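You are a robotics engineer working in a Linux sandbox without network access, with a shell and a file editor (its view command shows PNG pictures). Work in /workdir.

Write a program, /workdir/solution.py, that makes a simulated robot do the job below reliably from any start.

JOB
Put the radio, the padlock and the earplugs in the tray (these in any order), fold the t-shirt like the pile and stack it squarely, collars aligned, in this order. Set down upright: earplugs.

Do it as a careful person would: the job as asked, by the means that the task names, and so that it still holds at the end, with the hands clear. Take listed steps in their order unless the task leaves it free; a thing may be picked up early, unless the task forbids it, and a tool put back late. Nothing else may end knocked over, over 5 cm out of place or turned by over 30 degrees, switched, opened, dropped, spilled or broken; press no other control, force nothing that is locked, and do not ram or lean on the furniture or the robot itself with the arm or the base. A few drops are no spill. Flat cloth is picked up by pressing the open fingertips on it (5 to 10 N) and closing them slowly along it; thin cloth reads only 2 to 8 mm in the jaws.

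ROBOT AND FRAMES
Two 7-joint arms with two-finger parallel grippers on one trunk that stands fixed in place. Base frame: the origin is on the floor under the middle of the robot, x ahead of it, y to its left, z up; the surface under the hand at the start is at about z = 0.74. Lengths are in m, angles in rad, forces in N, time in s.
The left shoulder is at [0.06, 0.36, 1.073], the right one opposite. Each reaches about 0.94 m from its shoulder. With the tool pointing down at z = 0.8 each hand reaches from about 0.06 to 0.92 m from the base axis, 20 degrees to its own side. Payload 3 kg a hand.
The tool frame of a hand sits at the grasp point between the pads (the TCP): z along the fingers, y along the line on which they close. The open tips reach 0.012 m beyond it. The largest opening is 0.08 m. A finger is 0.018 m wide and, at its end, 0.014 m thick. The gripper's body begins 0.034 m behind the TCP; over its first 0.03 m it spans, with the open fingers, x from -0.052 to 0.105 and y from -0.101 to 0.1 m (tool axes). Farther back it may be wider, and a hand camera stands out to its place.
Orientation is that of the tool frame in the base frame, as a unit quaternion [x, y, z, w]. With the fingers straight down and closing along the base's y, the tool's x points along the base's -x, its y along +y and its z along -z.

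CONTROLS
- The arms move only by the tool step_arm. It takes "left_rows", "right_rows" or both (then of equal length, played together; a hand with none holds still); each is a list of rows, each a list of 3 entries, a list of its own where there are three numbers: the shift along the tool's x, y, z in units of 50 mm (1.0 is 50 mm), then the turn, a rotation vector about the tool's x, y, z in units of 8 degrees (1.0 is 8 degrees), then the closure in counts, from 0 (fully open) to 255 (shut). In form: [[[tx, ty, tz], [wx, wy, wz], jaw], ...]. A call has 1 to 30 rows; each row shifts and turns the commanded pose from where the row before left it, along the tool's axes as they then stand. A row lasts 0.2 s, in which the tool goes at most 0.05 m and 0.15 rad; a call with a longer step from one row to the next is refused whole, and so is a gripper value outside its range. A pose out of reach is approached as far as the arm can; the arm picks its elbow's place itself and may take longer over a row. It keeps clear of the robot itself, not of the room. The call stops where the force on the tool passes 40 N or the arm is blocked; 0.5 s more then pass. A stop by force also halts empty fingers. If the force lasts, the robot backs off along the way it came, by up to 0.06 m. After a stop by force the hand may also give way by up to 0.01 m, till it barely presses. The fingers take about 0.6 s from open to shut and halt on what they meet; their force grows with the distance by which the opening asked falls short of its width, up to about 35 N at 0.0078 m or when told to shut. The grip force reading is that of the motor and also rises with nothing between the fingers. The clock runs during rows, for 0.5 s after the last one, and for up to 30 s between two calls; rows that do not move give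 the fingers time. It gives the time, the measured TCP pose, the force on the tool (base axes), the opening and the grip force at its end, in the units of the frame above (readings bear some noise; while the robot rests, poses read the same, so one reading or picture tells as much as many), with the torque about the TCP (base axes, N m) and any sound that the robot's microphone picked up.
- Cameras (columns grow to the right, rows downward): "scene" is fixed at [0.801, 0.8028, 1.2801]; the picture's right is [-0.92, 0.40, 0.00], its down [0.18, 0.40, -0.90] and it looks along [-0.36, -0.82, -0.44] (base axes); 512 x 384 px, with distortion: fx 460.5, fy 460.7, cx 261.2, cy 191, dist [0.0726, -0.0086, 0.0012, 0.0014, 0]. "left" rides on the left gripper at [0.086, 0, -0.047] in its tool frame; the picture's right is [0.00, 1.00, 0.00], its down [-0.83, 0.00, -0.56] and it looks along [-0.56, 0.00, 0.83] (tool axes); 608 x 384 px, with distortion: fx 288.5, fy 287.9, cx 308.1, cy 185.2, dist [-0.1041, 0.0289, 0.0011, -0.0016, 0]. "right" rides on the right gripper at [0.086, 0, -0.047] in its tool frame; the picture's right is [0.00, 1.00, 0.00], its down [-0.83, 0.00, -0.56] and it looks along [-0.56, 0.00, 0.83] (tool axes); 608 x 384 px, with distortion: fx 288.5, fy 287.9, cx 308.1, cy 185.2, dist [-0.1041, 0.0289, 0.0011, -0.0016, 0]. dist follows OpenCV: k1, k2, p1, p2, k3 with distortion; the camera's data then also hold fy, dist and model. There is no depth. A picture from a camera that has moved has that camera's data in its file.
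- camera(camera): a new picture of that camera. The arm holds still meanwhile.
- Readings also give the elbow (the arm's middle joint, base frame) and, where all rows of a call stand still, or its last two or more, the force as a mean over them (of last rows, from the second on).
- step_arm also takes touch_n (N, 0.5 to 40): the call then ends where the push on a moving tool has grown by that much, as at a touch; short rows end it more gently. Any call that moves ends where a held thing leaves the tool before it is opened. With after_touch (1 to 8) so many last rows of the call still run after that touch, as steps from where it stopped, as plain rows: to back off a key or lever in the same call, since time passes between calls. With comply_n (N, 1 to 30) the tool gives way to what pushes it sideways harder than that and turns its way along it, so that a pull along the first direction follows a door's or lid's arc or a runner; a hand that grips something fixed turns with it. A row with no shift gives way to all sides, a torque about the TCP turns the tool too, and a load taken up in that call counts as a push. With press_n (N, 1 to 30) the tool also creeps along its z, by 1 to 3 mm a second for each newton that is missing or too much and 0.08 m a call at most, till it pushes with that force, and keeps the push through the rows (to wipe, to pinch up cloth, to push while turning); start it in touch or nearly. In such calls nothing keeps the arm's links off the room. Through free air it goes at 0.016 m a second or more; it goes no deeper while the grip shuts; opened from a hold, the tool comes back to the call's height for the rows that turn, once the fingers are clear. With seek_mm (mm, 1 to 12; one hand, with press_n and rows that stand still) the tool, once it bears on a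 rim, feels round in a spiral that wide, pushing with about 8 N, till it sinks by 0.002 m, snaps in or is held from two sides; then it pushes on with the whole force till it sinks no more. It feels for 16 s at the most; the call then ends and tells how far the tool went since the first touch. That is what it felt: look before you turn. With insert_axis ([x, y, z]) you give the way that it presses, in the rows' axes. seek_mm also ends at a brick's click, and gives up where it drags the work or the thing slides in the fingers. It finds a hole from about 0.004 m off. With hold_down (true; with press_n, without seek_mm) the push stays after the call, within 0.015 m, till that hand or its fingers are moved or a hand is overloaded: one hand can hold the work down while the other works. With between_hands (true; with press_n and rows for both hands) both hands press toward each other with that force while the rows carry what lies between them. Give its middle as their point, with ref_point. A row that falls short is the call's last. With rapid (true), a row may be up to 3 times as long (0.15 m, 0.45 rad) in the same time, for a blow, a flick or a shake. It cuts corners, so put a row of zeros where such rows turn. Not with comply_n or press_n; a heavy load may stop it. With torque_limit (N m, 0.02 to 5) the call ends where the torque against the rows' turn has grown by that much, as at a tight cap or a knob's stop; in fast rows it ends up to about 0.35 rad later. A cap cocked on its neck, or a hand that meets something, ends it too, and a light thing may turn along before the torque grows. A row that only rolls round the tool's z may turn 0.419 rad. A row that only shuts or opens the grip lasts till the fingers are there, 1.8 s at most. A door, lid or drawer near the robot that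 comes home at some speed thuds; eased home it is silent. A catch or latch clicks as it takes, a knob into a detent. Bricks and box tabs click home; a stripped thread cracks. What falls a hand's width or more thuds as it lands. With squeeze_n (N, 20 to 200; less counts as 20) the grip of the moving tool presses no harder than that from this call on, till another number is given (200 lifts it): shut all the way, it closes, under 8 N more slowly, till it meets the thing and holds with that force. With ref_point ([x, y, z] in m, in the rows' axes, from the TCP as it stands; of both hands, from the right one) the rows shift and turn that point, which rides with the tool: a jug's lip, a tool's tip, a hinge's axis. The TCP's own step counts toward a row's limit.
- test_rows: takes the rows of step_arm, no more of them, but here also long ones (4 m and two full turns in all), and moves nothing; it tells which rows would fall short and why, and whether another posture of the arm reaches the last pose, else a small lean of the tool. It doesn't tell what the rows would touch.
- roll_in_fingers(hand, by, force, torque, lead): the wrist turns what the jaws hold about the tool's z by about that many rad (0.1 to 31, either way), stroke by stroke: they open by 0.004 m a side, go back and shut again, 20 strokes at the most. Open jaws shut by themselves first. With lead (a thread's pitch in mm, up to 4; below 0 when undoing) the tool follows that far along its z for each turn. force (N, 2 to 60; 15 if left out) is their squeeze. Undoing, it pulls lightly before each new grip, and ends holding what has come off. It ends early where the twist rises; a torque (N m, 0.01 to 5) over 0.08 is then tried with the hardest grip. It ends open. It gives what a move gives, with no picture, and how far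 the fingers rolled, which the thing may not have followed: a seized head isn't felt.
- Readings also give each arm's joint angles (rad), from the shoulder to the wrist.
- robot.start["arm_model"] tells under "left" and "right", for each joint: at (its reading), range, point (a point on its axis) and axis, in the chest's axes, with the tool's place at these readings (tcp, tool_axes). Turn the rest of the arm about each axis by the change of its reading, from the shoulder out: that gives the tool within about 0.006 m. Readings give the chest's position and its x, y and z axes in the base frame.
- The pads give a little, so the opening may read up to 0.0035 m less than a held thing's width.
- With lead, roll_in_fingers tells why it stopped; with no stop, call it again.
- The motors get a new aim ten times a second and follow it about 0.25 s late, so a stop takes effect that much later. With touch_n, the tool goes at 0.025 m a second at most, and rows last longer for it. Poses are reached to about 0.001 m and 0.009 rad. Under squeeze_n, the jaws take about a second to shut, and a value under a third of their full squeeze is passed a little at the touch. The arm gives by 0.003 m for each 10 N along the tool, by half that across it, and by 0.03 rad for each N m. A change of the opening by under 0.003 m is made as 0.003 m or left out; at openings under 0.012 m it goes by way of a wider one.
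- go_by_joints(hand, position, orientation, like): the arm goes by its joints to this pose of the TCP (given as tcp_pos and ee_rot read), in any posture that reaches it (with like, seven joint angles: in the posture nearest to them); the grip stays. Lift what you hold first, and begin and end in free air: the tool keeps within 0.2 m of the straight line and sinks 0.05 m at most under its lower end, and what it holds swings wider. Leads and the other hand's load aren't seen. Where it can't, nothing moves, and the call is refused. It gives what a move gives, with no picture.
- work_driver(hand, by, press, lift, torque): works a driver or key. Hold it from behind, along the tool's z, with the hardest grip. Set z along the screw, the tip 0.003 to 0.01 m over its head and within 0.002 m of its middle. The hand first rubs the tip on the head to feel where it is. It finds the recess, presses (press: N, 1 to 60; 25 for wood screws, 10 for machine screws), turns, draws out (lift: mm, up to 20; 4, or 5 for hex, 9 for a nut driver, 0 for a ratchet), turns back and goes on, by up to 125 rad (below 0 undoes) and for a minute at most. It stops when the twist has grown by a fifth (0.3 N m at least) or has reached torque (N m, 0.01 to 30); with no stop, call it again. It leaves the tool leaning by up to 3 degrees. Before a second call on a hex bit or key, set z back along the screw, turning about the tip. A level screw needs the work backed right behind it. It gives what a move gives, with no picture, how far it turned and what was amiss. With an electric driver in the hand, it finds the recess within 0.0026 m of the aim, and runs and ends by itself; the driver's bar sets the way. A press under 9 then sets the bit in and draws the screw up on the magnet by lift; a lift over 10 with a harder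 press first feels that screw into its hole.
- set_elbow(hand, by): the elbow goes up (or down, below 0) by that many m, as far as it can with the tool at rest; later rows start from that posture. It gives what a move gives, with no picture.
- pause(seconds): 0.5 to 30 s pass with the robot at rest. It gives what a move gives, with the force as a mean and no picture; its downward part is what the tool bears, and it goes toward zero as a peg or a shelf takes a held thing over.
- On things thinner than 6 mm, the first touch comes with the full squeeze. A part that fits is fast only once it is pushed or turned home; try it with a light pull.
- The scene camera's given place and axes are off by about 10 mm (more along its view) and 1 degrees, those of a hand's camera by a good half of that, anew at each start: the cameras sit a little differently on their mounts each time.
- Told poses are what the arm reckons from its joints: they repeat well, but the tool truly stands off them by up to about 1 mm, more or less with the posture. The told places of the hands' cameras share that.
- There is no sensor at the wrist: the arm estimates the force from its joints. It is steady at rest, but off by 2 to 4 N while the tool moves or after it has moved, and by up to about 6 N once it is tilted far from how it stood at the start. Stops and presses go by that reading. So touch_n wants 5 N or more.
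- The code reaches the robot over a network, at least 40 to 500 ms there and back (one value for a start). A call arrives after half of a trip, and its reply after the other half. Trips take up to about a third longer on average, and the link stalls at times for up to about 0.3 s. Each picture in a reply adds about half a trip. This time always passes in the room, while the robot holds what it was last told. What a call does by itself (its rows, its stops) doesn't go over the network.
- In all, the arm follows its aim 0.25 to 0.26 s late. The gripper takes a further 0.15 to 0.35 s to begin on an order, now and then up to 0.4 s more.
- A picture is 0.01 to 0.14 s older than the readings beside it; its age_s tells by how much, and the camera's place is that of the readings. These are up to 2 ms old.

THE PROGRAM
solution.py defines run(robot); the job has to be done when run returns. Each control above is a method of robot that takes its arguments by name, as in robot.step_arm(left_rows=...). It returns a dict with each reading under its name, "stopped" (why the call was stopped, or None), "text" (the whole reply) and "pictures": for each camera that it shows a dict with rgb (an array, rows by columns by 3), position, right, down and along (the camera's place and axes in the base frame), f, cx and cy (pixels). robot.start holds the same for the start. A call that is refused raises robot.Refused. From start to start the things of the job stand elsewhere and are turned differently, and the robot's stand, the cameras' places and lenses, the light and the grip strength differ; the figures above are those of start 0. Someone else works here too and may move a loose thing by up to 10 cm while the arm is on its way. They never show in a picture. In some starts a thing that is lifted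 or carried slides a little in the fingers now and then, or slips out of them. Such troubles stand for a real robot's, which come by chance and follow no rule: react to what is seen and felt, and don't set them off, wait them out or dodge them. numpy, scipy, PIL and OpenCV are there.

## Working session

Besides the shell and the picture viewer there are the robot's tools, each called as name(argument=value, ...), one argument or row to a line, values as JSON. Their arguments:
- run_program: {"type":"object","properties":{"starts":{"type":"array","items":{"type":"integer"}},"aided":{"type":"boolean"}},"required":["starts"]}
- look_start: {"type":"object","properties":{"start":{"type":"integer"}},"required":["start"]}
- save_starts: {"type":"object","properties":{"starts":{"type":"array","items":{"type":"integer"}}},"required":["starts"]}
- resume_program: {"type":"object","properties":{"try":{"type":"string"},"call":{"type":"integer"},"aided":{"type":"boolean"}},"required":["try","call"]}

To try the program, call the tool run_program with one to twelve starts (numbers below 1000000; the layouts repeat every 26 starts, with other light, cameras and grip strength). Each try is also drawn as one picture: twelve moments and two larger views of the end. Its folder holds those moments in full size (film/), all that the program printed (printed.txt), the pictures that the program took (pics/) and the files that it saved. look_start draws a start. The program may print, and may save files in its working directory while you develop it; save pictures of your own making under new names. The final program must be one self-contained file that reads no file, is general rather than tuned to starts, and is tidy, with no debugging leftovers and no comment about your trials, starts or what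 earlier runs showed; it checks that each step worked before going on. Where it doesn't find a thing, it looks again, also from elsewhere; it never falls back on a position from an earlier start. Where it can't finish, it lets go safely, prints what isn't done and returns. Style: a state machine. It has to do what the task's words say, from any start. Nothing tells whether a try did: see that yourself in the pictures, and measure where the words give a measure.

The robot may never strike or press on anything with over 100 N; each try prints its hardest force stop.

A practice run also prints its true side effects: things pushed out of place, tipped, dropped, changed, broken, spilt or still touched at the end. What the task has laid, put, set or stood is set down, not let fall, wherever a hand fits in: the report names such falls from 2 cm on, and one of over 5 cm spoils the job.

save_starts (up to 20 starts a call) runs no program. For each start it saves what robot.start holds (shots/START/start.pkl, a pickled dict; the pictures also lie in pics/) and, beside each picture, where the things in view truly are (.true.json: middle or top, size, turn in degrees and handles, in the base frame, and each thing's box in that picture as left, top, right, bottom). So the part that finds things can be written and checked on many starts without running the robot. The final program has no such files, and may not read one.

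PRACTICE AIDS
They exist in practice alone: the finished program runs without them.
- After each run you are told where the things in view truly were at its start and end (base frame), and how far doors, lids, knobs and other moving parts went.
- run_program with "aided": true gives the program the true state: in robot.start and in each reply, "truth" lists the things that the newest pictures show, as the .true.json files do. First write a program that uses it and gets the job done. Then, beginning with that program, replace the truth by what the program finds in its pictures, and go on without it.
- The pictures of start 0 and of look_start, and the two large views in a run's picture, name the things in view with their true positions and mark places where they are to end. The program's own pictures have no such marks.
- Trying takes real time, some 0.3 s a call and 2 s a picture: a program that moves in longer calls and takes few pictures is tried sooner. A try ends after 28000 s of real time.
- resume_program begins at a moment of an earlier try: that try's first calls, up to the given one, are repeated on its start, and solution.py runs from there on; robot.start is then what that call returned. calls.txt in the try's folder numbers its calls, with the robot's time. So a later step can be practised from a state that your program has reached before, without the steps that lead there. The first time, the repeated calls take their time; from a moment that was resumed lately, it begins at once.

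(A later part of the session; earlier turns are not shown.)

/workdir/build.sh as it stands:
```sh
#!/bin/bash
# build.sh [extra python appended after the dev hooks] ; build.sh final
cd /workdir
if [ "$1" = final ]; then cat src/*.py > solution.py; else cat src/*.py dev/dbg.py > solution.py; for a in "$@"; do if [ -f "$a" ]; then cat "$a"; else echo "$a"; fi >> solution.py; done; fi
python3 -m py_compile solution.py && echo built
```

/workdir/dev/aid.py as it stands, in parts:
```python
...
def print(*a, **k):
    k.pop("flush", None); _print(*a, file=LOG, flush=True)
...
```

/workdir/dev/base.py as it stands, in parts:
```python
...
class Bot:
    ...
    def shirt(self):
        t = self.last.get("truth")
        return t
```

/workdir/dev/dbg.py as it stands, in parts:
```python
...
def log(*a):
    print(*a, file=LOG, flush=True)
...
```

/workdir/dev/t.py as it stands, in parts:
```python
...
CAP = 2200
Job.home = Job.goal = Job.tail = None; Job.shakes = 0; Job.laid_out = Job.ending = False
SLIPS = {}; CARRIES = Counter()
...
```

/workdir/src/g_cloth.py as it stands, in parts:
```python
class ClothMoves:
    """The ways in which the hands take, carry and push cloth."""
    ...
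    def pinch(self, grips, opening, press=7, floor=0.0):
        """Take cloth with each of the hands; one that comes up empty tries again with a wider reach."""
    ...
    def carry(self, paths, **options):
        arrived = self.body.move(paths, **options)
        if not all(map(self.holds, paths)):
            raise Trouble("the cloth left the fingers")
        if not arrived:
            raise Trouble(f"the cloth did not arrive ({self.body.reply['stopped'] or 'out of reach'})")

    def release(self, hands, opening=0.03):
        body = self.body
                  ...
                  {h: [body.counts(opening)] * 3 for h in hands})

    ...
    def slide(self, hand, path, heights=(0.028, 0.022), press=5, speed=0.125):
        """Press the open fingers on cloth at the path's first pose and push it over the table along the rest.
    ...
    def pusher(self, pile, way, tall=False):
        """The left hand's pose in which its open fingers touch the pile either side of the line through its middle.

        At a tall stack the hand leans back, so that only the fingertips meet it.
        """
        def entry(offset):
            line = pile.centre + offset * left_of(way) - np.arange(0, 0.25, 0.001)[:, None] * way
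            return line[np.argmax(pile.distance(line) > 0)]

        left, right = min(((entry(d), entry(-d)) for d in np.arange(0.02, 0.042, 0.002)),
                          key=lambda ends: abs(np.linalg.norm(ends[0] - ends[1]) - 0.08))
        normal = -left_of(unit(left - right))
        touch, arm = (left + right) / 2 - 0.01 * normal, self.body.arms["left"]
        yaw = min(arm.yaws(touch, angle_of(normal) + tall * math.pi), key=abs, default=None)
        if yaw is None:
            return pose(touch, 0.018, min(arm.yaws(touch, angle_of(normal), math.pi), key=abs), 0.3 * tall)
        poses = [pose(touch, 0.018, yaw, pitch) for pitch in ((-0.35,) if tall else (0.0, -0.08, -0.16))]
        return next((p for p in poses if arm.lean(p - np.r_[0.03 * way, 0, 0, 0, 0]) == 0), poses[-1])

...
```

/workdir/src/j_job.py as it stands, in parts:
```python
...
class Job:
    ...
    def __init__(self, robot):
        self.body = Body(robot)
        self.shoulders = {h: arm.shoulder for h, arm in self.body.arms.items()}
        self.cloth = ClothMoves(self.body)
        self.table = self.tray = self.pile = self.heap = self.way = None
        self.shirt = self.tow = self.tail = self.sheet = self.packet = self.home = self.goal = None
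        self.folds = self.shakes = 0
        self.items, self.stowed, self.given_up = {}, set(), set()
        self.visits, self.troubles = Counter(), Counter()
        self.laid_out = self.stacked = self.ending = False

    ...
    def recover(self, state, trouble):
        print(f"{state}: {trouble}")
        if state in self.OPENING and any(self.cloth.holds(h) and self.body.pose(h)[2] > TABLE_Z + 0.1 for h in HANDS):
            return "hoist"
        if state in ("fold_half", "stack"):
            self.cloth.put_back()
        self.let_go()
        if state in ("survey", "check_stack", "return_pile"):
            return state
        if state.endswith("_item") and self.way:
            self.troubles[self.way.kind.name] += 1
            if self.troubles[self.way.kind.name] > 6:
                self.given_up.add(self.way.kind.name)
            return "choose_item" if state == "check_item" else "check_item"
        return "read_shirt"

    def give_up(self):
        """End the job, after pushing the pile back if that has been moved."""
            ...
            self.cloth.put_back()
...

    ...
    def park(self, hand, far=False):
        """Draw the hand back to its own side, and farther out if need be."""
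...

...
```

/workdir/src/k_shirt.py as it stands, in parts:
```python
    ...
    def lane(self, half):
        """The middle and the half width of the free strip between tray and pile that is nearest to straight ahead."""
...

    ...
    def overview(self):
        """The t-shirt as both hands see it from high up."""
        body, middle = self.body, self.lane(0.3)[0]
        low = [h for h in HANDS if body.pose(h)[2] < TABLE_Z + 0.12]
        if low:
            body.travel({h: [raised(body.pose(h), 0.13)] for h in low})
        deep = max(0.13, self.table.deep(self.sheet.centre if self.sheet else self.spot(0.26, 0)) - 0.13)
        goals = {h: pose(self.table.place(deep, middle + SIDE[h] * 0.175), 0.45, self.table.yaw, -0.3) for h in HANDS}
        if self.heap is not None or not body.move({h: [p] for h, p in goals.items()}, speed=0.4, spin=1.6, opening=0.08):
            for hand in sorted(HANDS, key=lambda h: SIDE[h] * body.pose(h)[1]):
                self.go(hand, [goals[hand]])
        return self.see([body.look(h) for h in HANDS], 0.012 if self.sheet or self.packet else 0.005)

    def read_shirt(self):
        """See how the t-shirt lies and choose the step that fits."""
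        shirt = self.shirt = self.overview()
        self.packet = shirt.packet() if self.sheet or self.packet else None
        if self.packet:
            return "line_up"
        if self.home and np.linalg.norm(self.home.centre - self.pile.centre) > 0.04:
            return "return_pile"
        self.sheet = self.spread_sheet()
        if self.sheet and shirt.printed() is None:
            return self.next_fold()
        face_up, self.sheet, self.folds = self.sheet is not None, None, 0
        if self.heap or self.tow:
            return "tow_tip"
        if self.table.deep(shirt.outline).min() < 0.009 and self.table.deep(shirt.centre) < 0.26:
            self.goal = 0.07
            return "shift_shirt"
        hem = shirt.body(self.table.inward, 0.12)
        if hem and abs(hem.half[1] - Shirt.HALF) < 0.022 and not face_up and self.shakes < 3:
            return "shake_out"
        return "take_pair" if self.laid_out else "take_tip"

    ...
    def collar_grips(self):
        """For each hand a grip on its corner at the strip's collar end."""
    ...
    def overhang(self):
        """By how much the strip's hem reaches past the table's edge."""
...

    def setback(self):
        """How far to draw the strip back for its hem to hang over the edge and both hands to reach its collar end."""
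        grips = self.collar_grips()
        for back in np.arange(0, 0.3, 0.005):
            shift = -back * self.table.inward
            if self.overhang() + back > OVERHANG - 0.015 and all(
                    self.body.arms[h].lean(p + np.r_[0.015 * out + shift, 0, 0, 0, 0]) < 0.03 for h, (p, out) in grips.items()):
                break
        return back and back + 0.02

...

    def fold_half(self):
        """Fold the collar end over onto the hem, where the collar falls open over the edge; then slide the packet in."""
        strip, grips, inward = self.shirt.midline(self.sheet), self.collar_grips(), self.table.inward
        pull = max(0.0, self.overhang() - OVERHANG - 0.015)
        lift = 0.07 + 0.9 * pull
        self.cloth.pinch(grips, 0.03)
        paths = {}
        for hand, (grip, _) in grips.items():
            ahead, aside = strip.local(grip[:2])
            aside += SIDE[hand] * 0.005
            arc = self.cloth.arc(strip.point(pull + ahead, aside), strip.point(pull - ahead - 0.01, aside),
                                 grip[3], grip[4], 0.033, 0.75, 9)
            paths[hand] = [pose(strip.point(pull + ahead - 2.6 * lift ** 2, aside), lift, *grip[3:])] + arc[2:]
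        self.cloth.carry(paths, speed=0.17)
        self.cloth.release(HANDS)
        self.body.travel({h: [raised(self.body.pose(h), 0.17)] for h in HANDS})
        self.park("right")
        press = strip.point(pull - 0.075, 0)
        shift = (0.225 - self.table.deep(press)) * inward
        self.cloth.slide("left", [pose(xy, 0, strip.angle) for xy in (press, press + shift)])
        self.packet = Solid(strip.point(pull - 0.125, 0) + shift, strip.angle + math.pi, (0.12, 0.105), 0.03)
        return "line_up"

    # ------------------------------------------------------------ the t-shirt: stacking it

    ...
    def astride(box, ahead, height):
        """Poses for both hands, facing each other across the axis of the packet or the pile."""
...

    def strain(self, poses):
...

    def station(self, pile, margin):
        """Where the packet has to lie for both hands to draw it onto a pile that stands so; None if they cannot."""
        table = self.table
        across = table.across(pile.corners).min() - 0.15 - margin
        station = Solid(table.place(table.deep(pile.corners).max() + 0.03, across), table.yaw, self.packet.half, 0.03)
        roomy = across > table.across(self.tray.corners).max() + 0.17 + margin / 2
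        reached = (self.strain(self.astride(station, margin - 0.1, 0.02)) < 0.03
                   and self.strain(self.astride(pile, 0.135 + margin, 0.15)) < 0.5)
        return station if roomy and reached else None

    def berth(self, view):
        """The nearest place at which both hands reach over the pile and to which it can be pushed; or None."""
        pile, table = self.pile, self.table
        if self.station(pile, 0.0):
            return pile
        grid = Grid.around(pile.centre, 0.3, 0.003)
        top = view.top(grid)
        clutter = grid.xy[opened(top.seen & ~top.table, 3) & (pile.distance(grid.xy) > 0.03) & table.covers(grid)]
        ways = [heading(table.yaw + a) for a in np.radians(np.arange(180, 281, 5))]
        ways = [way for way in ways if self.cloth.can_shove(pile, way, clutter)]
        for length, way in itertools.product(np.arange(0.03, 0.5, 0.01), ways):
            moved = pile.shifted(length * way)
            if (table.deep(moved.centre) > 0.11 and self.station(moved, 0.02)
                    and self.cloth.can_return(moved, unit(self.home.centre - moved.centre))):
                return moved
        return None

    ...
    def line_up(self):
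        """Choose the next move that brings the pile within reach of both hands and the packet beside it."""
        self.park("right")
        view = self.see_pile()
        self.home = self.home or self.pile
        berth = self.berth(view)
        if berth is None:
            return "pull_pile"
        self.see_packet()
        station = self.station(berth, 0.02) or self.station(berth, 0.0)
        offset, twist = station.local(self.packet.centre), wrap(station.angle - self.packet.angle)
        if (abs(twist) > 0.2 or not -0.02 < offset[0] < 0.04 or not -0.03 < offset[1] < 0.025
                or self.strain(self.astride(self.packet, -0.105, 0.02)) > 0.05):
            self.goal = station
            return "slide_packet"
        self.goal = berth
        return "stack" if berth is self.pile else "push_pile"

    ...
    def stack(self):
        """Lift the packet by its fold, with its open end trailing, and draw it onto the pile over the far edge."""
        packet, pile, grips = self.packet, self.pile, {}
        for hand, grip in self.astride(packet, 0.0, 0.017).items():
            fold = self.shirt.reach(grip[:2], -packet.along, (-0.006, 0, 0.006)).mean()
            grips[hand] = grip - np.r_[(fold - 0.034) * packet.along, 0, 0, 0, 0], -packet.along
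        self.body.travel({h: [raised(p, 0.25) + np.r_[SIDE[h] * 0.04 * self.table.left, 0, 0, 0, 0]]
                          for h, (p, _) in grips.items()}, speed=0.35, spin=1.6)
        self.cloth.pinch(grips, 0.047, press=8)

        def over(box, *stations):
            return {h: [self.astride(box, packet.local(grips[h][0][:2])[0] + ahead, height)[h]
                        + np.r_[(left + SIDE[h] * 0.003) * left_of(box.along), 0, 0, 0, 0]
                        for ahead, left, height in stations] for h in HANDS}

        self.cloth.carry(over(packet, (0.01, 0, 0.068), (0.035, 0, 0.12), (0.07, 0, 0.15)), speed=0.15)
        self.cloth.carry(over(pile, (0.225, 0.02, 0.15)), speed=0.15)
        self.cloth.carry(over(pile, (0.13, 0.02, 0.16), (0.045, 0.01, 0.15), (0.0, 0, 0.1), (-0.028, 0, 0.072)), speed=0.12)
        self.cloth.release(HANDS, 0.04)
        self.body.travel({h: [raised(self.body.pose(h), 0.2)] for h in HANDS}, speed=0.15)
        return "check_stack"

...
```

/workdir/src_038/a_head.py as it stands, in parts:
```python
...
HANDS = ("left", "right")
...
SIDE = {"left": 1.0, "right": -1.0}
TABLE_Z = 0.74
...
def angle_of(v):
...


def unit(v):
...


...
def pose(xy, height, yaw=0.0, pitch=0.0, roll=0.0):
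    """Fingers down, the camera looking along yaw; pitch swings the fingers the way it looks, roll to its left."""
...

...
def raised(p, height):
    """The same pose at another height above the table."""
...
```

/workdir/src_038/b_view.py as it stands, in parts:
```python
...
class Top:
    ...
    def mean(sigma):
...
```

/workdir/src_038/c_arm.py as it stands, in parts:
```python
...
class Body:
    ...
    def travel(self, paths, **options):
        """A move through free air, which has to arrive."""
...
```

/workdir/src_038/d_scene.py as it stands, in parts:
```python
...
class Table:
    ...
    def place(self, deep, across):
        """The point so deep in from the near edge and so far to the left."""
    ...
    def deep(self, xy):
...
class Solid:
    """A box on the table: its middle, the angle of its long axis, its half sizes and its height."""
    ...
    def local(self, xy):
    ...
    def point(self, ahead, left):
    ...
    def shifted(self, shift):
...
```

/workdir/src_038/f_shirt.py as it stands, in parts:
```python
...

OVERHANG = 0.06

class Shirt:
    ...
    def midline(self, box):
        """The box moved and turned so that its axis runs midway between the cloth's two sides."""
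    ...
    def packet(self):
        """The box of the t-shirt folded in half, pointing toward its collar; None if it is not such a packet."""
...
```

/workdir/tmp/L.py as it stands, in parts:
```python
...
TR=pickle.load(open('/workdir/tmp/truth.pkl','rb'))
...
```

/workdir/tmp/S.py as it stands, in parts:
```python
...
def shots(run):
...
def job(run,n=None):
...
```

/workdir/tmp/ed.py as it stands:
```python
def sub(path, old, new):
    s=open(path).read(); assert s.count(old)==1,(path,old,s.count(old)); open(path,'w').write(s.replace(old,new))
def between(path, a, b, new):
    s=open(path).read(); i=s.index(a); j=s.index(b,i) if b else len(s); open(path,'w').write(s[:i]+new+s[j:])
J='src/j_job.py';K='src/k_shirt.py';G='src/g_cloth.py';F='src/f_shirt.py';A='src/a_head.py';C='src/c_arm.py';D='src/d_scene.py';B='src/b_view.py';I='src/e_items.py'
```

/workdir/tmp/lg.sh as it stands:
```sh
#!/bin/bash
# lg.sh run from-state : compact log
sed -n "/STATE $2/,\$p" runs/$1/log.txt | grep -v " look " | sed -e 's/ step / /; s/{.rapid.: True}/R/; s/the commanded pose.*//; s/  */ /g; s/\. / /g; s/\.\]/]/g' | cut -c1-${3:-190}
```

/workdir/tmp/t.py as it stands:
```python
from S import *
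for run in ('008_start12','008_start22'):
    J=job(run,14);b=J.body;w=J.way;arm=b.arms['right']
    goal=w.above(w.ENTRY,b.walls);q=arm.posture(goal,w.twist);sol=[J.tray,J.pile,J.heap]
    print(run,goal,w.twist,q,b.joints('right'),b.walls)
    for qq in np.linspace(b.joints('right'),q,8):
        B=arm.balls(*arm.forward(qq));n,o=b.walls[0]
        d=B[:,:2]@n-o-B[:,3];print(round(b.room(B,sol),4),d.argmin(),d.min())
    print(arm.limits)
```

```bash
cd /workdir && export PYTHONPATH=$PYTHONPATH:tmp && python3 - <<'EOF'
from L import *
import json
for s in range(26):
    P=None
    for st in (s,s+26):
        for f in glob.glob(f'shots/{st}/**/*.true.json',recursive=True):
            d=json.load(open(f)); d=d if isinstance(d,list) else d.get('things',d)
            for x in d:
                if x['name'].startswith('folded') and x['centre'][2]>0.76: P=(x['centre'][:2],x['yaw']+90)
    t=TR[s]
    if isinstance(t,list): t={x['name']:x for x in t}
    print(s,P,t['tray'].get('size'))
EOF
python3 tmp/W.py 3 040_start12:$(python3 - <<'EOF'
import sys; sys.path.insert(0,'/workdir/tmp')
from S import *
S=shots('040_start12'); print(','.join(str(i) for i,x in enumerate(S) if x['state'] in('check_stack','return_pile')))
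EOF
); tmp/lg.sh 040_start12 stack 170 | sed 's/array//g'
```

```text
0 ([0.784, 0.326], 18.0) [0.19, 0.21, 0.04]
1 ([0.652, 0.3], -8.0) [0.19, 0.21, 0.04]
2 ([0.688, 0.446], -16.0) [0.19, 0.21, 0.04]
3 ([0.623, 0.424], 12.0) [0.19, 0.21, 0.04]
4 ([0.753, 0.442], 26.0) [0.19, 0.21, 0.04]
5 ([0.686, 0.528], 16.0) [0.19, 0.21, 0.04]
6 ([0.78, 0.406], 25.0) [0.19, 0.21, 0.04]
7 ([0.657, 0.434], 15.0) [0.19, 0.21, 0.04]
8 ([0.752, 0.401], 0.0) [0.19, 0.21, 0.04]
9 ([0.685, 0.224], -2.0) None
10 ([0.618, 0.471], -13.0) [0.19, 0.21, 0.04]
11 ([0.756, 0.391], 7.0) [0.19, 0.21, 0.04]
12 ([0.601, 0.466], 2.0) [0.19, 0.21, 0.04]
13 ([0.585, 0.47], 7.0) [0.19, 0.21, 0.04]
14 None [0.19, 0.21, 0.04]
15 ([0.772, 0.467], 6.0) [0.19, 0.21, 0.04]
16 None [0.19, 0.21, 0.04]
17 ([0.539, 0.471], 2.0) [0.19, 0.21, 0.04]
18 ([0.815, 0.321], -22.0) None
19 None [0.19, 0.21, 0.04]
20 ([0.637, 0.309], -4.0) [0.19, 0.21, 0.04]
21 ([0.313, 0.815], 78.0) None
22 None [0.19, 0.21, 0.04]
23 None [0.19, 0.21, 0.04]
24 ([0.699, 0.409], -10.0) [0.19, 0.21, 0.04]
25 ([0.542, 0.312], 13.0) [0.19, 0.21, 0.04]
STATE stack after #174 cpu 23.9
 #175 [362.9|1753] n=6 R l:[0.551 0.203 0.989] g79.9 F[-1 1 -1] r:[ 0.565 -0.032 0.99 ] g29.5 F[ 0 -1 -0] 
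 #176 [364.5|1755] n=3 R l:[0.526 0.159 0.8 ] g47.0 F[-2 0 1] r:[0.543 0.004 0.8 ] g46.6 F[-1 0 0] 
 #177 [365.7|1761] n=2 l:[0.527 0.161 0.763] g46.8 F[-3 -0 1] r:[0.542 0.004 0.764] g46.6 F[1 1 3] 
 #178 [368.8|1794] n=11 {'press_n': 8} l:[0.55 0.161 0.76 ] g6.7 F[-2 1 9] r:[0.565 0.007 0.762] g8.1 F[-3 1 8] 
 #179 [370.9|1824] n=6 l:[0.62 0.17 0.886] g5.4 F[-0 -0 0] r:[0.636 0.007 0.886] g7.6 F[-0 2 0] 
 #180 [373.8|1859] n=10 l:[0.621 0.449 0.889] g5.4 F[-1 2 -0] r:[0.622 0.287 0.89 ] g7.4 F[-1 0 -1] 
 #181 [377.9|1905] n=13 l:[0.369 0.434 0.813] g5.4 F[ 0 2 -0] r:[0.37 0.272 0.812] g7.4 F[ 1 -0 -0] 
 #182 [379.3|1921] n=3 l:[0.369 0.434 0.816] g39.4 F[ 1 1 -2] r:[0.37 0.272 0.816] g40.3 F[-0 -0 -1] 
 #183 [381.1|1931] n=5 l:[0.368 0.434 0.94 ] g39.4 F[ 0 1 -1] r:[0.369 0.272 0.94 ] g40.3 F[-0 2 -1] 
STATE check_stack after #183 cpu 24.1
 #184 [384.2|1933] go_b n= {'hand': 'right'} l:[0.368 0.434 0.94 ] g39.4 F[-0 1 -0] r:[ 0.42 -0.4 1.08] g40.3 F[ 2 -1 0] 
 #185 [386.3|1935] go_b n= {'hand': 'left'} l:[0.481 0.373 1.12 ] g39.4 F[ 0 0 -1] r:[ 0.42 -0.4 1.08] g40.3 F[ 1 -0 -0] 
 SHIRT -> return_pile [[0.586, 0.377, 0.055], [0.588, 0.315, 0.051], [0.464, 0.341, 0.05], [0.436, 0.414, 0.056], [0.565, 0.362, 0.047]] open 0.3 top 0.812 c [0.46, 0.357
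 area 0.0519 sheet (([0.413, 0.007]), ([0.478, 0.352]), 0.042) packet (([0.64 , 0.091]), ([0.235, 0.222]), np.float64(0.077)) pile (([0.472, 0.35
STATE return_pile after #186 cpu 24.4
 #187 [389.6|1939] n=6 R l:[0.348 0.249 0.829] g79.4 F[ 1 -0 -1] 
 #188 [390.8|1941] n=2 l:[0.349 0.25 0.795] g79.4 F[-1 -0 -1] 
 #189 [393.1|1947] n=1 {'touch_n': 8} l:[0.349 0.249 0.757] g79.4 F[ 0 -3 -1] 
 #190 [396.4|1980] n=14 l:[0.462 0.348 0.76 ] g79.4 F[-0 -0 -2] stopped in row 13 (left hand): the force on the tool passed its limit 
 #191 [398.3|1990] n=5 l:[0.439 0.328 0.91 ] g79.4 F[-1 0 -1] 
 #192 [400.4|1992] go_b n= {'hand': 'left'} l:[0.58 0.45 1.12] g79.4 F[ 0 1 -3] r:[ 0.42 -0.4 1.08] g40.3 F[ 0 0 -0] 
 SHIRT -> return_pile [[0.679, 0.443, 0.055], [0.675, 0.38, 0.051], [0.554, 0.417, 0.05], [0.533, 0.493, 0.056], [0.657, 0.43, 0.047]] open 0.3 top 0.823 c [0.552, 0.434]
 area 0.0519 sheet (([0.413, 0.007]), ([0.478, 0.352]), 0.042) packet (([0.64 , 0.091]), ([0.235, 0.222]), np.float64(0.077)) pile (([0.565, 0.43
STATE return_pile after #193 cpu 24.7
 #194 [403.6|1996] n=7 R l:[0.453 0.311 0.83 ] g79.4 F[-0 -0 -0] 
 #195 [404.9|1998] n=2 l:[0.452 0.312 0.795] g79.4 F[-1 -0 -0] 
 #196 [407.2|2001] n=1 {'touch_n': 8} l:[0.451 0.312 0.757] g79.4 F[-1 0 -1] 
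 #197 [409.2|2014] n=6 l:[0.504 0.364 0.761] g79.4 F[-1 -2 5] 
 #198 [411.1|2024] n=5 l:[0.483 0.343 0.907] g79.4 F[ 1 -0 -2] 
 #199 [413.1|2026] go_b n= {'hand': 'left'} l:[0.606 0.485 1.12 ] g79.4 F[ 1 0 -2] r:[ 0.42 -0.4 1.08] g40.3 F[ 0 0 -1] 
 SHIRT -> return_pile [[0.701, 0.493, 0.055], [0.702, 0.43, 0.051], [0.579, 0.457, 0.05], [0.551, 0.53, 0.056], [0.68, 0.478, 0.047]] open 0.3 top 0.823 c [0.575, 0.473] 
 area 0.0519 sheet (([0.413, 0.007]), ([0.478, 0.352]), 0.042) packet (([0.64 , 0.091]), ([0.235, 0.222]), np.float64(0.077)) pile (([0.588, 0.47
STATE return_pile after #200 cpu 24.9
 SHIRT -> finish [[0.701, 0.493, 0.055], [0.702, 0.43, 0.051], [0.579, 0.457, 0.05], [0.551, 0.53, 0.056], [0.68, 0.478, 0.047]] open 0.3 top 0.823 c [0.575, 0.473] PILE 
 area 0.0519 sheet (([0.413, 0.007]), ([0.478, 0.352]), 0.042) packet (([0.64 , 0.091]), ([0.235, 0.222]), np.float64(0.077)) pile (([0.588, 0.47Traceback (most recent call last):
  File "/workdir/tmp/W.py", line 5, in <module>
    r,i=a.split(':'); x=shots(r)[int(i)]; t=x['truth']['blue t-shirt']; c=np.array(t['centre'][:2]); h=t['centre'][2]-TABLE_Z+0.004
                                 ~~~^^^
ValueError: invalid literal for int() with base 10: '42,43,44'
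```

View /workdir/tmp/a.png

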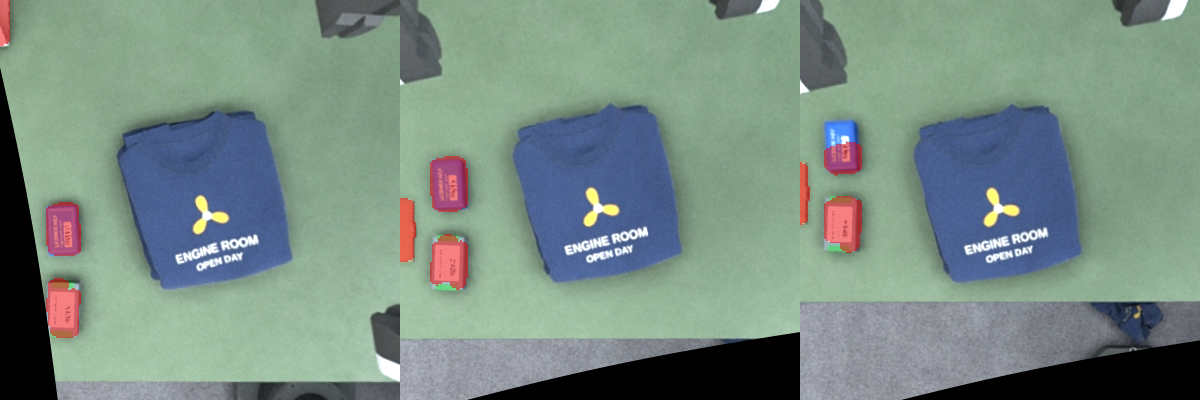

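```bash
cd /workdir && export PYTHONPATH=$PYTHONPATH:tmp && python3 tmp/W.py 3 040_start12:42 040_start12:43 040_start12:44; cat tmp/W.py; ls runs/040_start12/film
```

```text
from S import *
# W.py cols run:idx ... : measured top views of the packet, 1 cm ticks
ims=[]
for a in sys.argv[2:]:
    r,i=a.split(':'); x=shots(r)[int(i)]; t=x['truth']['blue t-shirt']; c=np.array(t['centre'][:2]); h=t['centre'][2]-TABLE_Z+0.004
    g=Grid.around(c,0.16-1e-6,0.32/480); im=toprgb(view(x),g,h)
    im=cv2.convertScaleAbs(im,alpha=170/max(40,np.median(im[160:-160,160:-160,0])))
    dot(im,g,np.array(t['own_corners']+[t['neck']]),(0,0,255),2); dot(im,g,np.array(t['corners']),(255,0,255),2)
    p=x['truth'].get('folded blue t-shirt')
    if p: poly(im,g,rectangle(np.array(p['centre'][:2]),math.radians(p['yaw']+90),(0.122,0.1075)))
    for k in range(0,480,15): cv2.line(im,(k,479),(k,470 if k%75 else 460),(0,0,0)); cv2.line(im,(0,k),(9 if k%75 else 19,k),(0,0,0))
    cv2.putText(im,a,(23,12),0,0.45,(0,0,0),1); ims.append(im[:480,:480])
cols=int(sys.argv[1])
while len(ims)%cols: ims.append(np.zeros_like(ims[0]))
cv2.imwrite('tmp/a.png',np.vstack([np.hstack(ims[i:i+cols]) for i in range(0,len(ims),cols)]))
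00_0s.png
01_37s.png
02_55s.png
03_79s.png
04_97s.png
05_122s.png
06_152s.png
07_191s.png
08_227s.png
09_284s.png
10_335s.png
11_414s.png
```

View /workdir/tmp/a.png

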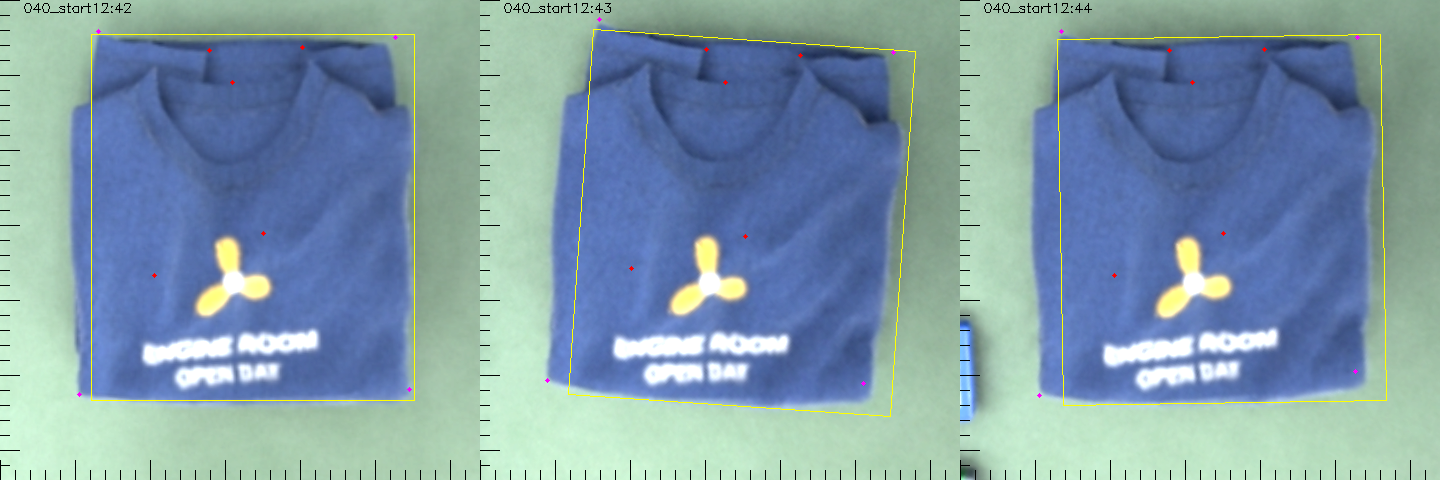

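View /workdir/runs/040_start12/film.png

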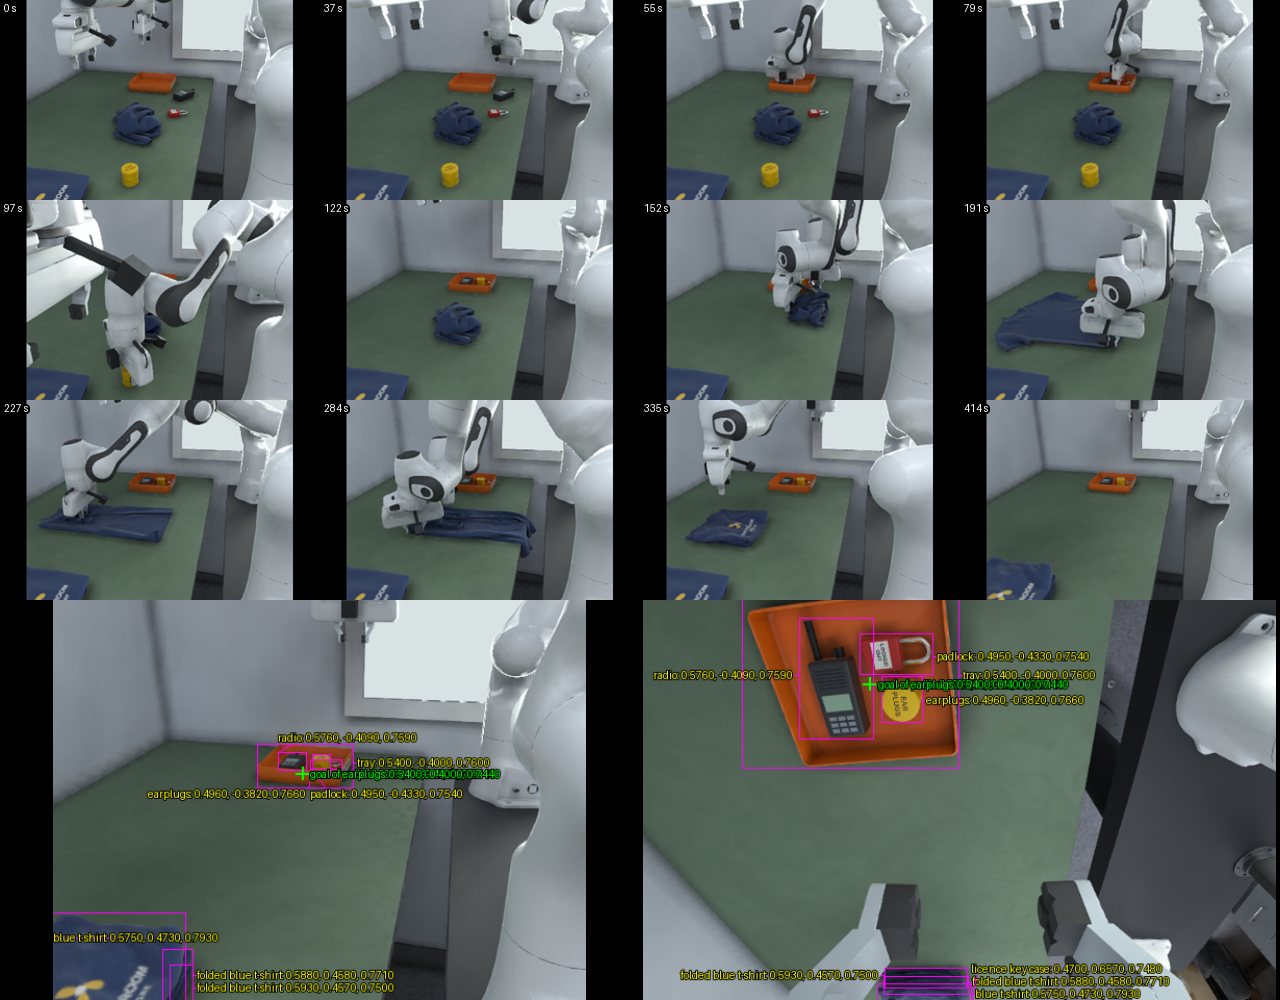

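```bash
cd /workdir && export PYTHONPATH=$PYTHONPATH:tmp && cp -r src src_040 && python3 - <<'EOF'
from ed import *
sub(F,"OVERHANG = 0.06","OVERHANG = 0.04\nTURNOVER = ((0.55, 0.2), (0.2, 0.215), (-0.25, 0.2), (-0.58, 0.15), (-0.78, 0.1), (-0.93, 0.055), (-1.0, 0.033))")
between(K,"    def fold_half(self):","    # ------------------------------------------------------------ the t-shirt: stacking it",'''    def fold_half(self):
        """Fold the collar end over onto the hem, where the collar falls open over the edge; then slide the packet in.

        Lifting the collar end draws the strip in until no more of it hangs over the edge than is safe.
        """
        strip, grips, paths = self.shirt.midline(self.sheet), self.collar_grips(), {}
        crease = self.overhang() - OVERHANG
        self.cloth.pinch(grips, 0.03)
        for hand, (grip, _) in grips.items():
            ahead, aside = strip.local(grip[:2]) + (0, SIDE[hand] * 0.005)
            paths[hand] = [pose(strip.point(crease + share * ahead, aside), height, *grip[3:]) for share, height in TURNOVER]
        self.cloth.carry(paths, speed=0.15)
        self.cloth.release(HANDS)
        self.packet = Solid(strip.point(crease - 0.12, 0), strip.angle + math.pi, (0.12, 0.105), 0.03)
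        self.body.travel({h: [raised(self.body.pose(h), 0.17)] for h in HANDS})
        self.park("right")
        press = strip.point(crease - 0.085, 0)
        shift = (0.225 - self.table.deep(press)) * self.table.inward
        self.cloth.slide("left", [pose(xy, 0, strip.angle) for xy in (press, press + shift)])
        self.packet = self.packet.shifted(shift)
        return "line_up"

''')
sub(K,"self.overhang() + back > OVERHANG - 0.015 and all(","self.overhang() + back > OVERHANG - 0.005 and all(")
sub(K,"return back and back + 0.02","return back and back + 0.012")
between(K,"    def station(self, pile, margin):","    def berth(",'''    def station(self, pile, margin):
        """Where the packet has to lie for both hands to draw it onto a pile that stands so; None if they cannot.

        The hands may lean more over the pile where the table's edge and the tray leave no better place for it.
        """
        table = self.table
        across, least = table.across(pile.corners).min() - 0.15 - margin, table.across(self.tray.corners).max() + 0.17
        station = Solid(table.place(table.deep(pile.corners).max() + 0.03, across), table.yaw, self.packet.half, 0.03)
        best = pile.shifted(table.place(0.125, max(0.12, least + 0.32)) - pile.centre)
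        lean = max(0.5, self.strain(self.astride(best, 0.16, 0.15)))
        reached = (self.strain(self.astride(station, margin - 0.1, 0.02)) < 0.03
                   and self.strain(self.astride(pile, 0.135 + margin, 0.15)) < lean)
        return station if across > least + margin / 2 and reached else None

''')
sub(K,'''            return "pull_pile"
''','''            return "pull_pile" if self.table.deep(self.pile.centre) > 0.2 else self.give_up()
''')
sub(K,'''        """The t-shirt as both hands see it from high up."""
        body, middle = self.body, self.lane(0.3)[0]
''','''        """The t-shirt as both hands see it from high up; after each miss they look from elsewhere."""
        body, middle = self.body, self.lane(0.3)[0] + (0.0, 0.12, -0.12)[self.troubles["t-shirt"] % 3]
''')
sub(K,'''        shirt = self.shirt = self.overview()
''','''        shirt = self.shirt = self.overview()
        self.troubles["t-shirt"] = 0
''')
sub(J,'''        if state.endswith("_item") and self.way:''','''        if state == "read_shirt":
            self.troubles["t-shirt"] += 1
            return state if self.troubles["t-shirt"] < 5 else self.give_up()
        if state.endswith("_item") and self.way:''')
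sub(G,'''poses = [pose(touch, 0.018, yaw, pitch) for pitch''','''poses = [pose(touch, 0.022 if tall else 0.018, yaw, pitch) for pitch''')
EOF
cat > tmp/p1.py <<'EOF'
from S import *
P={0:(0.78,0.33,18),1:(0.65,0.30,-8),2:(0.69,0.45,-16),3:(0.62,0.42,12),4:(0.75,0.44,26),5:(0.69,0.53,16),6:(0.78,0.41,25),7:(0.66,0.43,15),8:(0.75,0.40,0),9:(0.68,0.22,-2),10:(0.62,0.47,-13),11:(0.76,0.39,7),12:(0.60,0.47,2),13:(0.58,0.47,7),15:(0.77,0.47,6),17:(0.54,0.47,2),18:(0.82,0.32,-22),19:(0.85,0.52,14),20:(0.64,0.31,-4),24:(0.70,0.41,-10),25:(0.54,0.31,13)}
edges={0:.44,4:.44,8:.44,15:.44,18:.49,19:.49,3:.34,16:.34,22:.34,25:.29,12:.24,17:.24}
np.set_printoptions(precision=3,suppress=True)
j=job('031_start1',168); j.cloth=ClothMoves(j.body)
class FV:
    def top(s,g):
        o=type('x',(),{})(); o.seen=np.zeros(g.shape,bool); o.table=o.seen; return o
for s,(x,y,a) in P.items():
    if len(sys.argv)>1 and str(s) not in sys.argv[1:]: continue
    t=TR[s]; t={k['name']:k for k in t} if isinstance(t,list) else t
    j.table.edge=edges.get(s,.39); j.tray=Solid(t['tray']['centre'][:2],0,(0.107,0.1),0.04)
    j.home=j.pile=Solid((x-0.008,y-0.004),math.radians(a),(0.111,0.1),0.042); t=time.time()
    for pulls in range(5):
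        b=j.berth(FV())
        if b or j.table.deep(j.pile.centre)<0.2: break
        j.pile=j.pile.shifted(-0.065*unit(j.pile.centre-(0.06,0.36)))
    if not b: print(s,'none'); continue
    st=j.station(b,0.02) or j.station(b,0); sh=b.centre-j.pile.centre; back=np.array((x,y))-b.centre
    print(s,'pulls',pulls,'berth',b.centre,'len',round(np.linalg.norm(sh),2),'dir',round(math.degrees(angle_of(sh))%360),'station',st.centre,'lean',round(j.strain(j.astride(b,0.135,0.15)),2),'back',j.cloth.pusher(b,unit(back),True)[3:5] if back.any() else None,round(time.time()-t,1))
EOF
python3 tmp/p1.py
```

```text
0 pulls 1 berth [0.561 0.208] len 0.19 dir 220 station [ 0.726 -0.093] lean 0.31 back [-2.829 -0.35 ] 1.9
1 pulls 0 berth [0.604 0.282] len 0.04 dir 200 station [ 0.757 -0.002] lean 0.38 back [-3.228 -0.35 ] 0.1
2 pulls 0 berth [0.574 0.356] len 0.14 dir 220 station [0.737 0.059] lean 0.4 back [-1.849 -0.35 ] 0.3
3 pulls 0 berth [0.498 0.303] len 0.16 dir 225 station [0.657 0.011] lean 0.31 back [-2.647 -0.35 ] 0.3
4 pulls 1 berth [0.551 0.213] len 0.25 dir 240 station [ 0.724 -0.097] lean 0.4 back [-2.684 -0.35 ] 1.6
5 pulls 0 berth [0.509 0.281] len 0.3 dir 235 station [ 0.672 -0.017] lean 0.33 back [-2.225 -0.35 ] 1.0
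6 pulls 1 berth [0.502 0.259] len 0.25 dir 215 station [ 0.673 -0.049] lean 0.34 back [-2.708 -0.35 ] 1.6
7 pulls 0 berth [0.51  0.285] len 0.2 dir 225 station [ 0.672 -0.011] lean 0.34 back [-2.826 -0.35 ] 0.8
8 pulls 0 berth [0.626 0.197] len 0.23 dir 240 station [ 0.766 -0.074] lean 0.31 back [-1.577 -0.35 ] 0.4
9 pulls 0 berth [0.632 0.213] len 0.04 dir 185 station [ 0.775 -0.061] lean 0.36 back [-3.175 -0.35 ] 0.1
10 pulls 0 berth [0.52  0.389] len 0.12 dir 220 station [0.679 0.097] lean 0.35 back [-2.011 -0.35 ] 0.3
11 pulls 1 berth [0.539 0.281] len 0.18 dir 215 station [ 0.691 -0.003] lean 0.32 back [-3.013 -0.35 ] 1.8
12 pulls 0 berth [0.485 0.36 ] len 0.15 dir 225 station [0.629 0.085] lean 0.35 back [-2.278 -0.35 ] 0.4
13 pulls 0 berth [0.504 0.321] len 0.16 dir 245 station [0.655 0.037] lean 0.33 back [-1.45 -0.35] 0.5
15 pulls 1 berth [0.559 0.26 ] len 0.24 dir 235 station [ 0.709 -0.022] lean 0.31 back [-2.346 -0.35 ] 1.5
17 pulls 0 berth [0.461 0.382] len 0.11 dir 230 station [0.605 0.107] lean 0.35 back [-2.071 -0.35 ] 0.2
18 pulls 1 berth [0.67  0.228] len 0.12 dir 230 station [ 0.838 -0.077] lean 0.25 back [-2.051 -0.35 ] 0.8
19 pulls 2 berth [0.655 0.364] len 0.14 dir 245 station [0.816 0.069] lean 1.25 back [-2.897 -0.35 ] 0.9
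20 pulls 0 berth [0.587 0.285] len 0.05 dir 205 station [0.733 0.007] lean 0.37 back [-3.157 -0.35 ] 0.1
24 pulls 0 berth [0.577 0.326] len 0.14 dir 215 station [0.732 0.038] lean 0.39 back [-2.37 -0.35] 0.3
25 pulls 0 berth [0.509 0.287] len 0.03 dir 220 station [ 0.669 -0.007] lean 0.31 back [-2.919 -0.35 ] 0.1
```

```bash
cd /workdir && export PYTHONPATH=$PYTHONPATH:tmp && python3 - <<'EOF'
from ed import *
between(K,"    def station(self, pile, margin):","    def berth(",'''    def station(self, pile, margin):
        """Where the packet has to lie for both hands to draw it onto a pile that stands so; None if they cannot."""
        table = self.table
        across = table.across(pile.corners).min() - 0.15 - margin
        station = Solid(table.place(table.deep(pile.corners).max() + 0.03, across), table.yaw, self.packet.half, 0.03)
        roomy = across > table.across(self.tray.corners).max() + 0.17 + margin / 2
        reached = (self.strain(self.astride(station, margin - 0.1, 0.02)) < 0.03
                   and self.strain(self.astride(pile, 0.135 + margin, 0.15)) < 0.5)
        return station if roomy and reached else None

''')
sub(K,"        if self.station(pile, 0.0):\n","        if self.station(pile, self.margin - 0.02):\n")
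sub(K,"self.station(moved, 0.02)\n","self.station(moved, self.margin)\n")
sub(K,'''        if berth is None:
            return "pull_pile" if self.table.deep(self.pile.centre) > 0.2 else self.give_up()
''','''        if berth is None and self.table.deep(self.pile.centre) > 0.22:
            return "pull_pile"
        if berth is None:
            self.margin -= 0.012
            return "line_up" if self.margin > -0.02 else self.give_up()
''')
sub(K,"        station = self.station(berth, 0.02) or self.station(berth, 0.0)\n","        station = self.station(berth, self.margin) or self.station(berth, self.margin - 0.02)\n")
sub(K,"        self.cloth.carry(over(pile, (0.225, 0.02, 0.15)), speed=0.15)\n","        self.cloth.carry(over(pile, (0.205 + self.margin, self.margin, 0.15)), speed=0.15)\n")
sub(K,"over(pile, (0.13, 0.02, 0.16),","over(pile, (0.13, 0.02, 0.16),")
sub(J,"        self.folds = self.shakes = 0\n","        self.folds, self.shakes, self.margin = 0, 0, 0.02\n")
sub('tmp/p1.py',"""    for pulls in range(5):
        b=j.berth(FV())
        if b or j.table.deep(j.pile.centre)<0.2: break
""","""    j.margin=0.02
    for pulls in range(7):
        b=j.berth(FV())
        if b: break
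        if j.table.deep(j.pile.centre)<0.22: j.margin-=0.012; print('margin',j.margin); continue
""")
sub('tmp/p1.py',"j.station(b,0.02) or j.station(b,0)","j.station(b,j.margin) or j.station(b,j.margin-0.02)")
EOF
python3 tmp/p1.py 19 4 6
sed -i 's/^Job.home = Job.goal = Job.tail = None;/Job.margin = 0.02; Job.home = Job.goal = Job.tail = None;/' dev/t.py
cat > dev/f1.py <<'EOF'
# log the true place of the strip at each waypoint of the half fold
def tr(body, tag):
    body.robot.camera(camera="scene"); t = body.robot.truth["blue t-shirt"]; K = np.array(t["own_corners"] + [t["neck"]])
    over = K[:2, 0].mean() + 0.8 * np.minimum(K[:2, 2] - TABLE_Z, 0).mean()
    log("   AT", tag, "x", K[:, 0], "z", K[:, 2] - TABLE_Z, "centre", t["centre"], "corners x", np.array(t["corners"])[:, 0])
_carry2 = ClothMoves.carry
def carry2(s, paths, **o):
    if s.body.robot.state != "fold_half": return _carry2(s, paths, **o)
    tr(s.body, "start")
    n = len(paths["left"])
    for a, b in zip(CUTS, CUTS[1:] + [n]):
        _carry2(s, {h: p[a:b] for h, p in paths.items()}, **o); tr(s.body, b)
ClothMoves.carry = carry2
_slide2 = ClothMoves.slide
def slide2(s, *a, **k):
    if s.body.robot.state == "fold_half": tr(s.body, "released")
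    return _slide2(s, *a, **k)
ClothMoves.slide = slide2
CUTS = [0, 1, 3, 5]
EOF
./build.sh dev/t.py dev/f1.py 'RESUME=("040_start19",197,"fold_half")' 'STOP_AT=("slide_packet","push_pile","pull_pile","read_shirt")'
```

```text
4 pulls 2 berth [0.552 0.2  ] len 0.23 dir 255 station [ 0.725 -0.11 ] lean 0.35 back [-2.689 -0.35 ] 1.5
6 pulls 1 berth [0.502 0.259] len 0.25 dir 215 station [ 0.673 -0.049] lean 0.34 back [-2.708 -0.35 ] 0.9
margin 0.008
margin -0.004
19 pulls 5 berth [0.603 0.212] len 0.27 dir 260 station [ 0.764 -0.059] lean 0.49 back [-2.285 -0.35 ] 2.0
built
```

resume_program(
  try="040_start19",
  call=197,
  aided=true,
)

```text
start 19: the program ran to its end; ended at 370 s after 24 calls; force stops 0; side effects: none; picture: runs/041_start19/film.png
truly, at the start (base frame, m): radio middle [0.583, -0.29, 0.755], turned 11.0 degrees; shirt tray top [0.79, -0.35, 0.744], turned -90.0 degrees; padlock middle [0.719, -0.164, 0.75], turned -28.0 degrees; earplugs middle [0.602, 0.357, 0.762], turned 65.0 degrees; blue t-shirt middle [0.759, 0.129, 0.77], its own corners (two of the hem, then the upper outer ends) [[0.689, 0.168, 0.742], [0.742, 0.104, 0.744], [0.727, 0.049, 0.741], [0.727, 0.229, 0.741]], the middle of its top edge [0.85, 0.082, 0.749], 18% lying open
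truly, at the end (base frame, m): radio middle [0.83, -0.357, 0.759], turned -1.0 degrees; shirt tray top [0.79, -0.35, 0.744], turned -90.0 degrees; padlock middle [0.744, -0.382, 0.754], turned -90.0 degrees; earplugs middle [0.745, -0.328, 0.766], turned 109.0 degrees; blue t-shirt middle [0.653, 0.005, 0.751], its own corners (two of the hem, then the upper outer ends) [[0.523, -0.045, 0.755], [0.53, 0.041, 0.747], [0.663, 0.021, 0.747], [0.663, -0.074, 0.749]], the middle of its top edge [0.552, 0.001, 0.746], 31% lying open; folded blue t-shirt middle [0.847, 0.517, 0.771], turned -76.0 degrees; folded blue t-shirt middle [0.857, 0.53, 0.75], turned -79.0 degrees; licence key case middle [0.72, 0.707, 0.748], turned 3.0 degrees; bus coupler middle [0.605, 0.707, 0.748], turned -2.0 degrees
Not done: the t-shirt not folded and stacked
```

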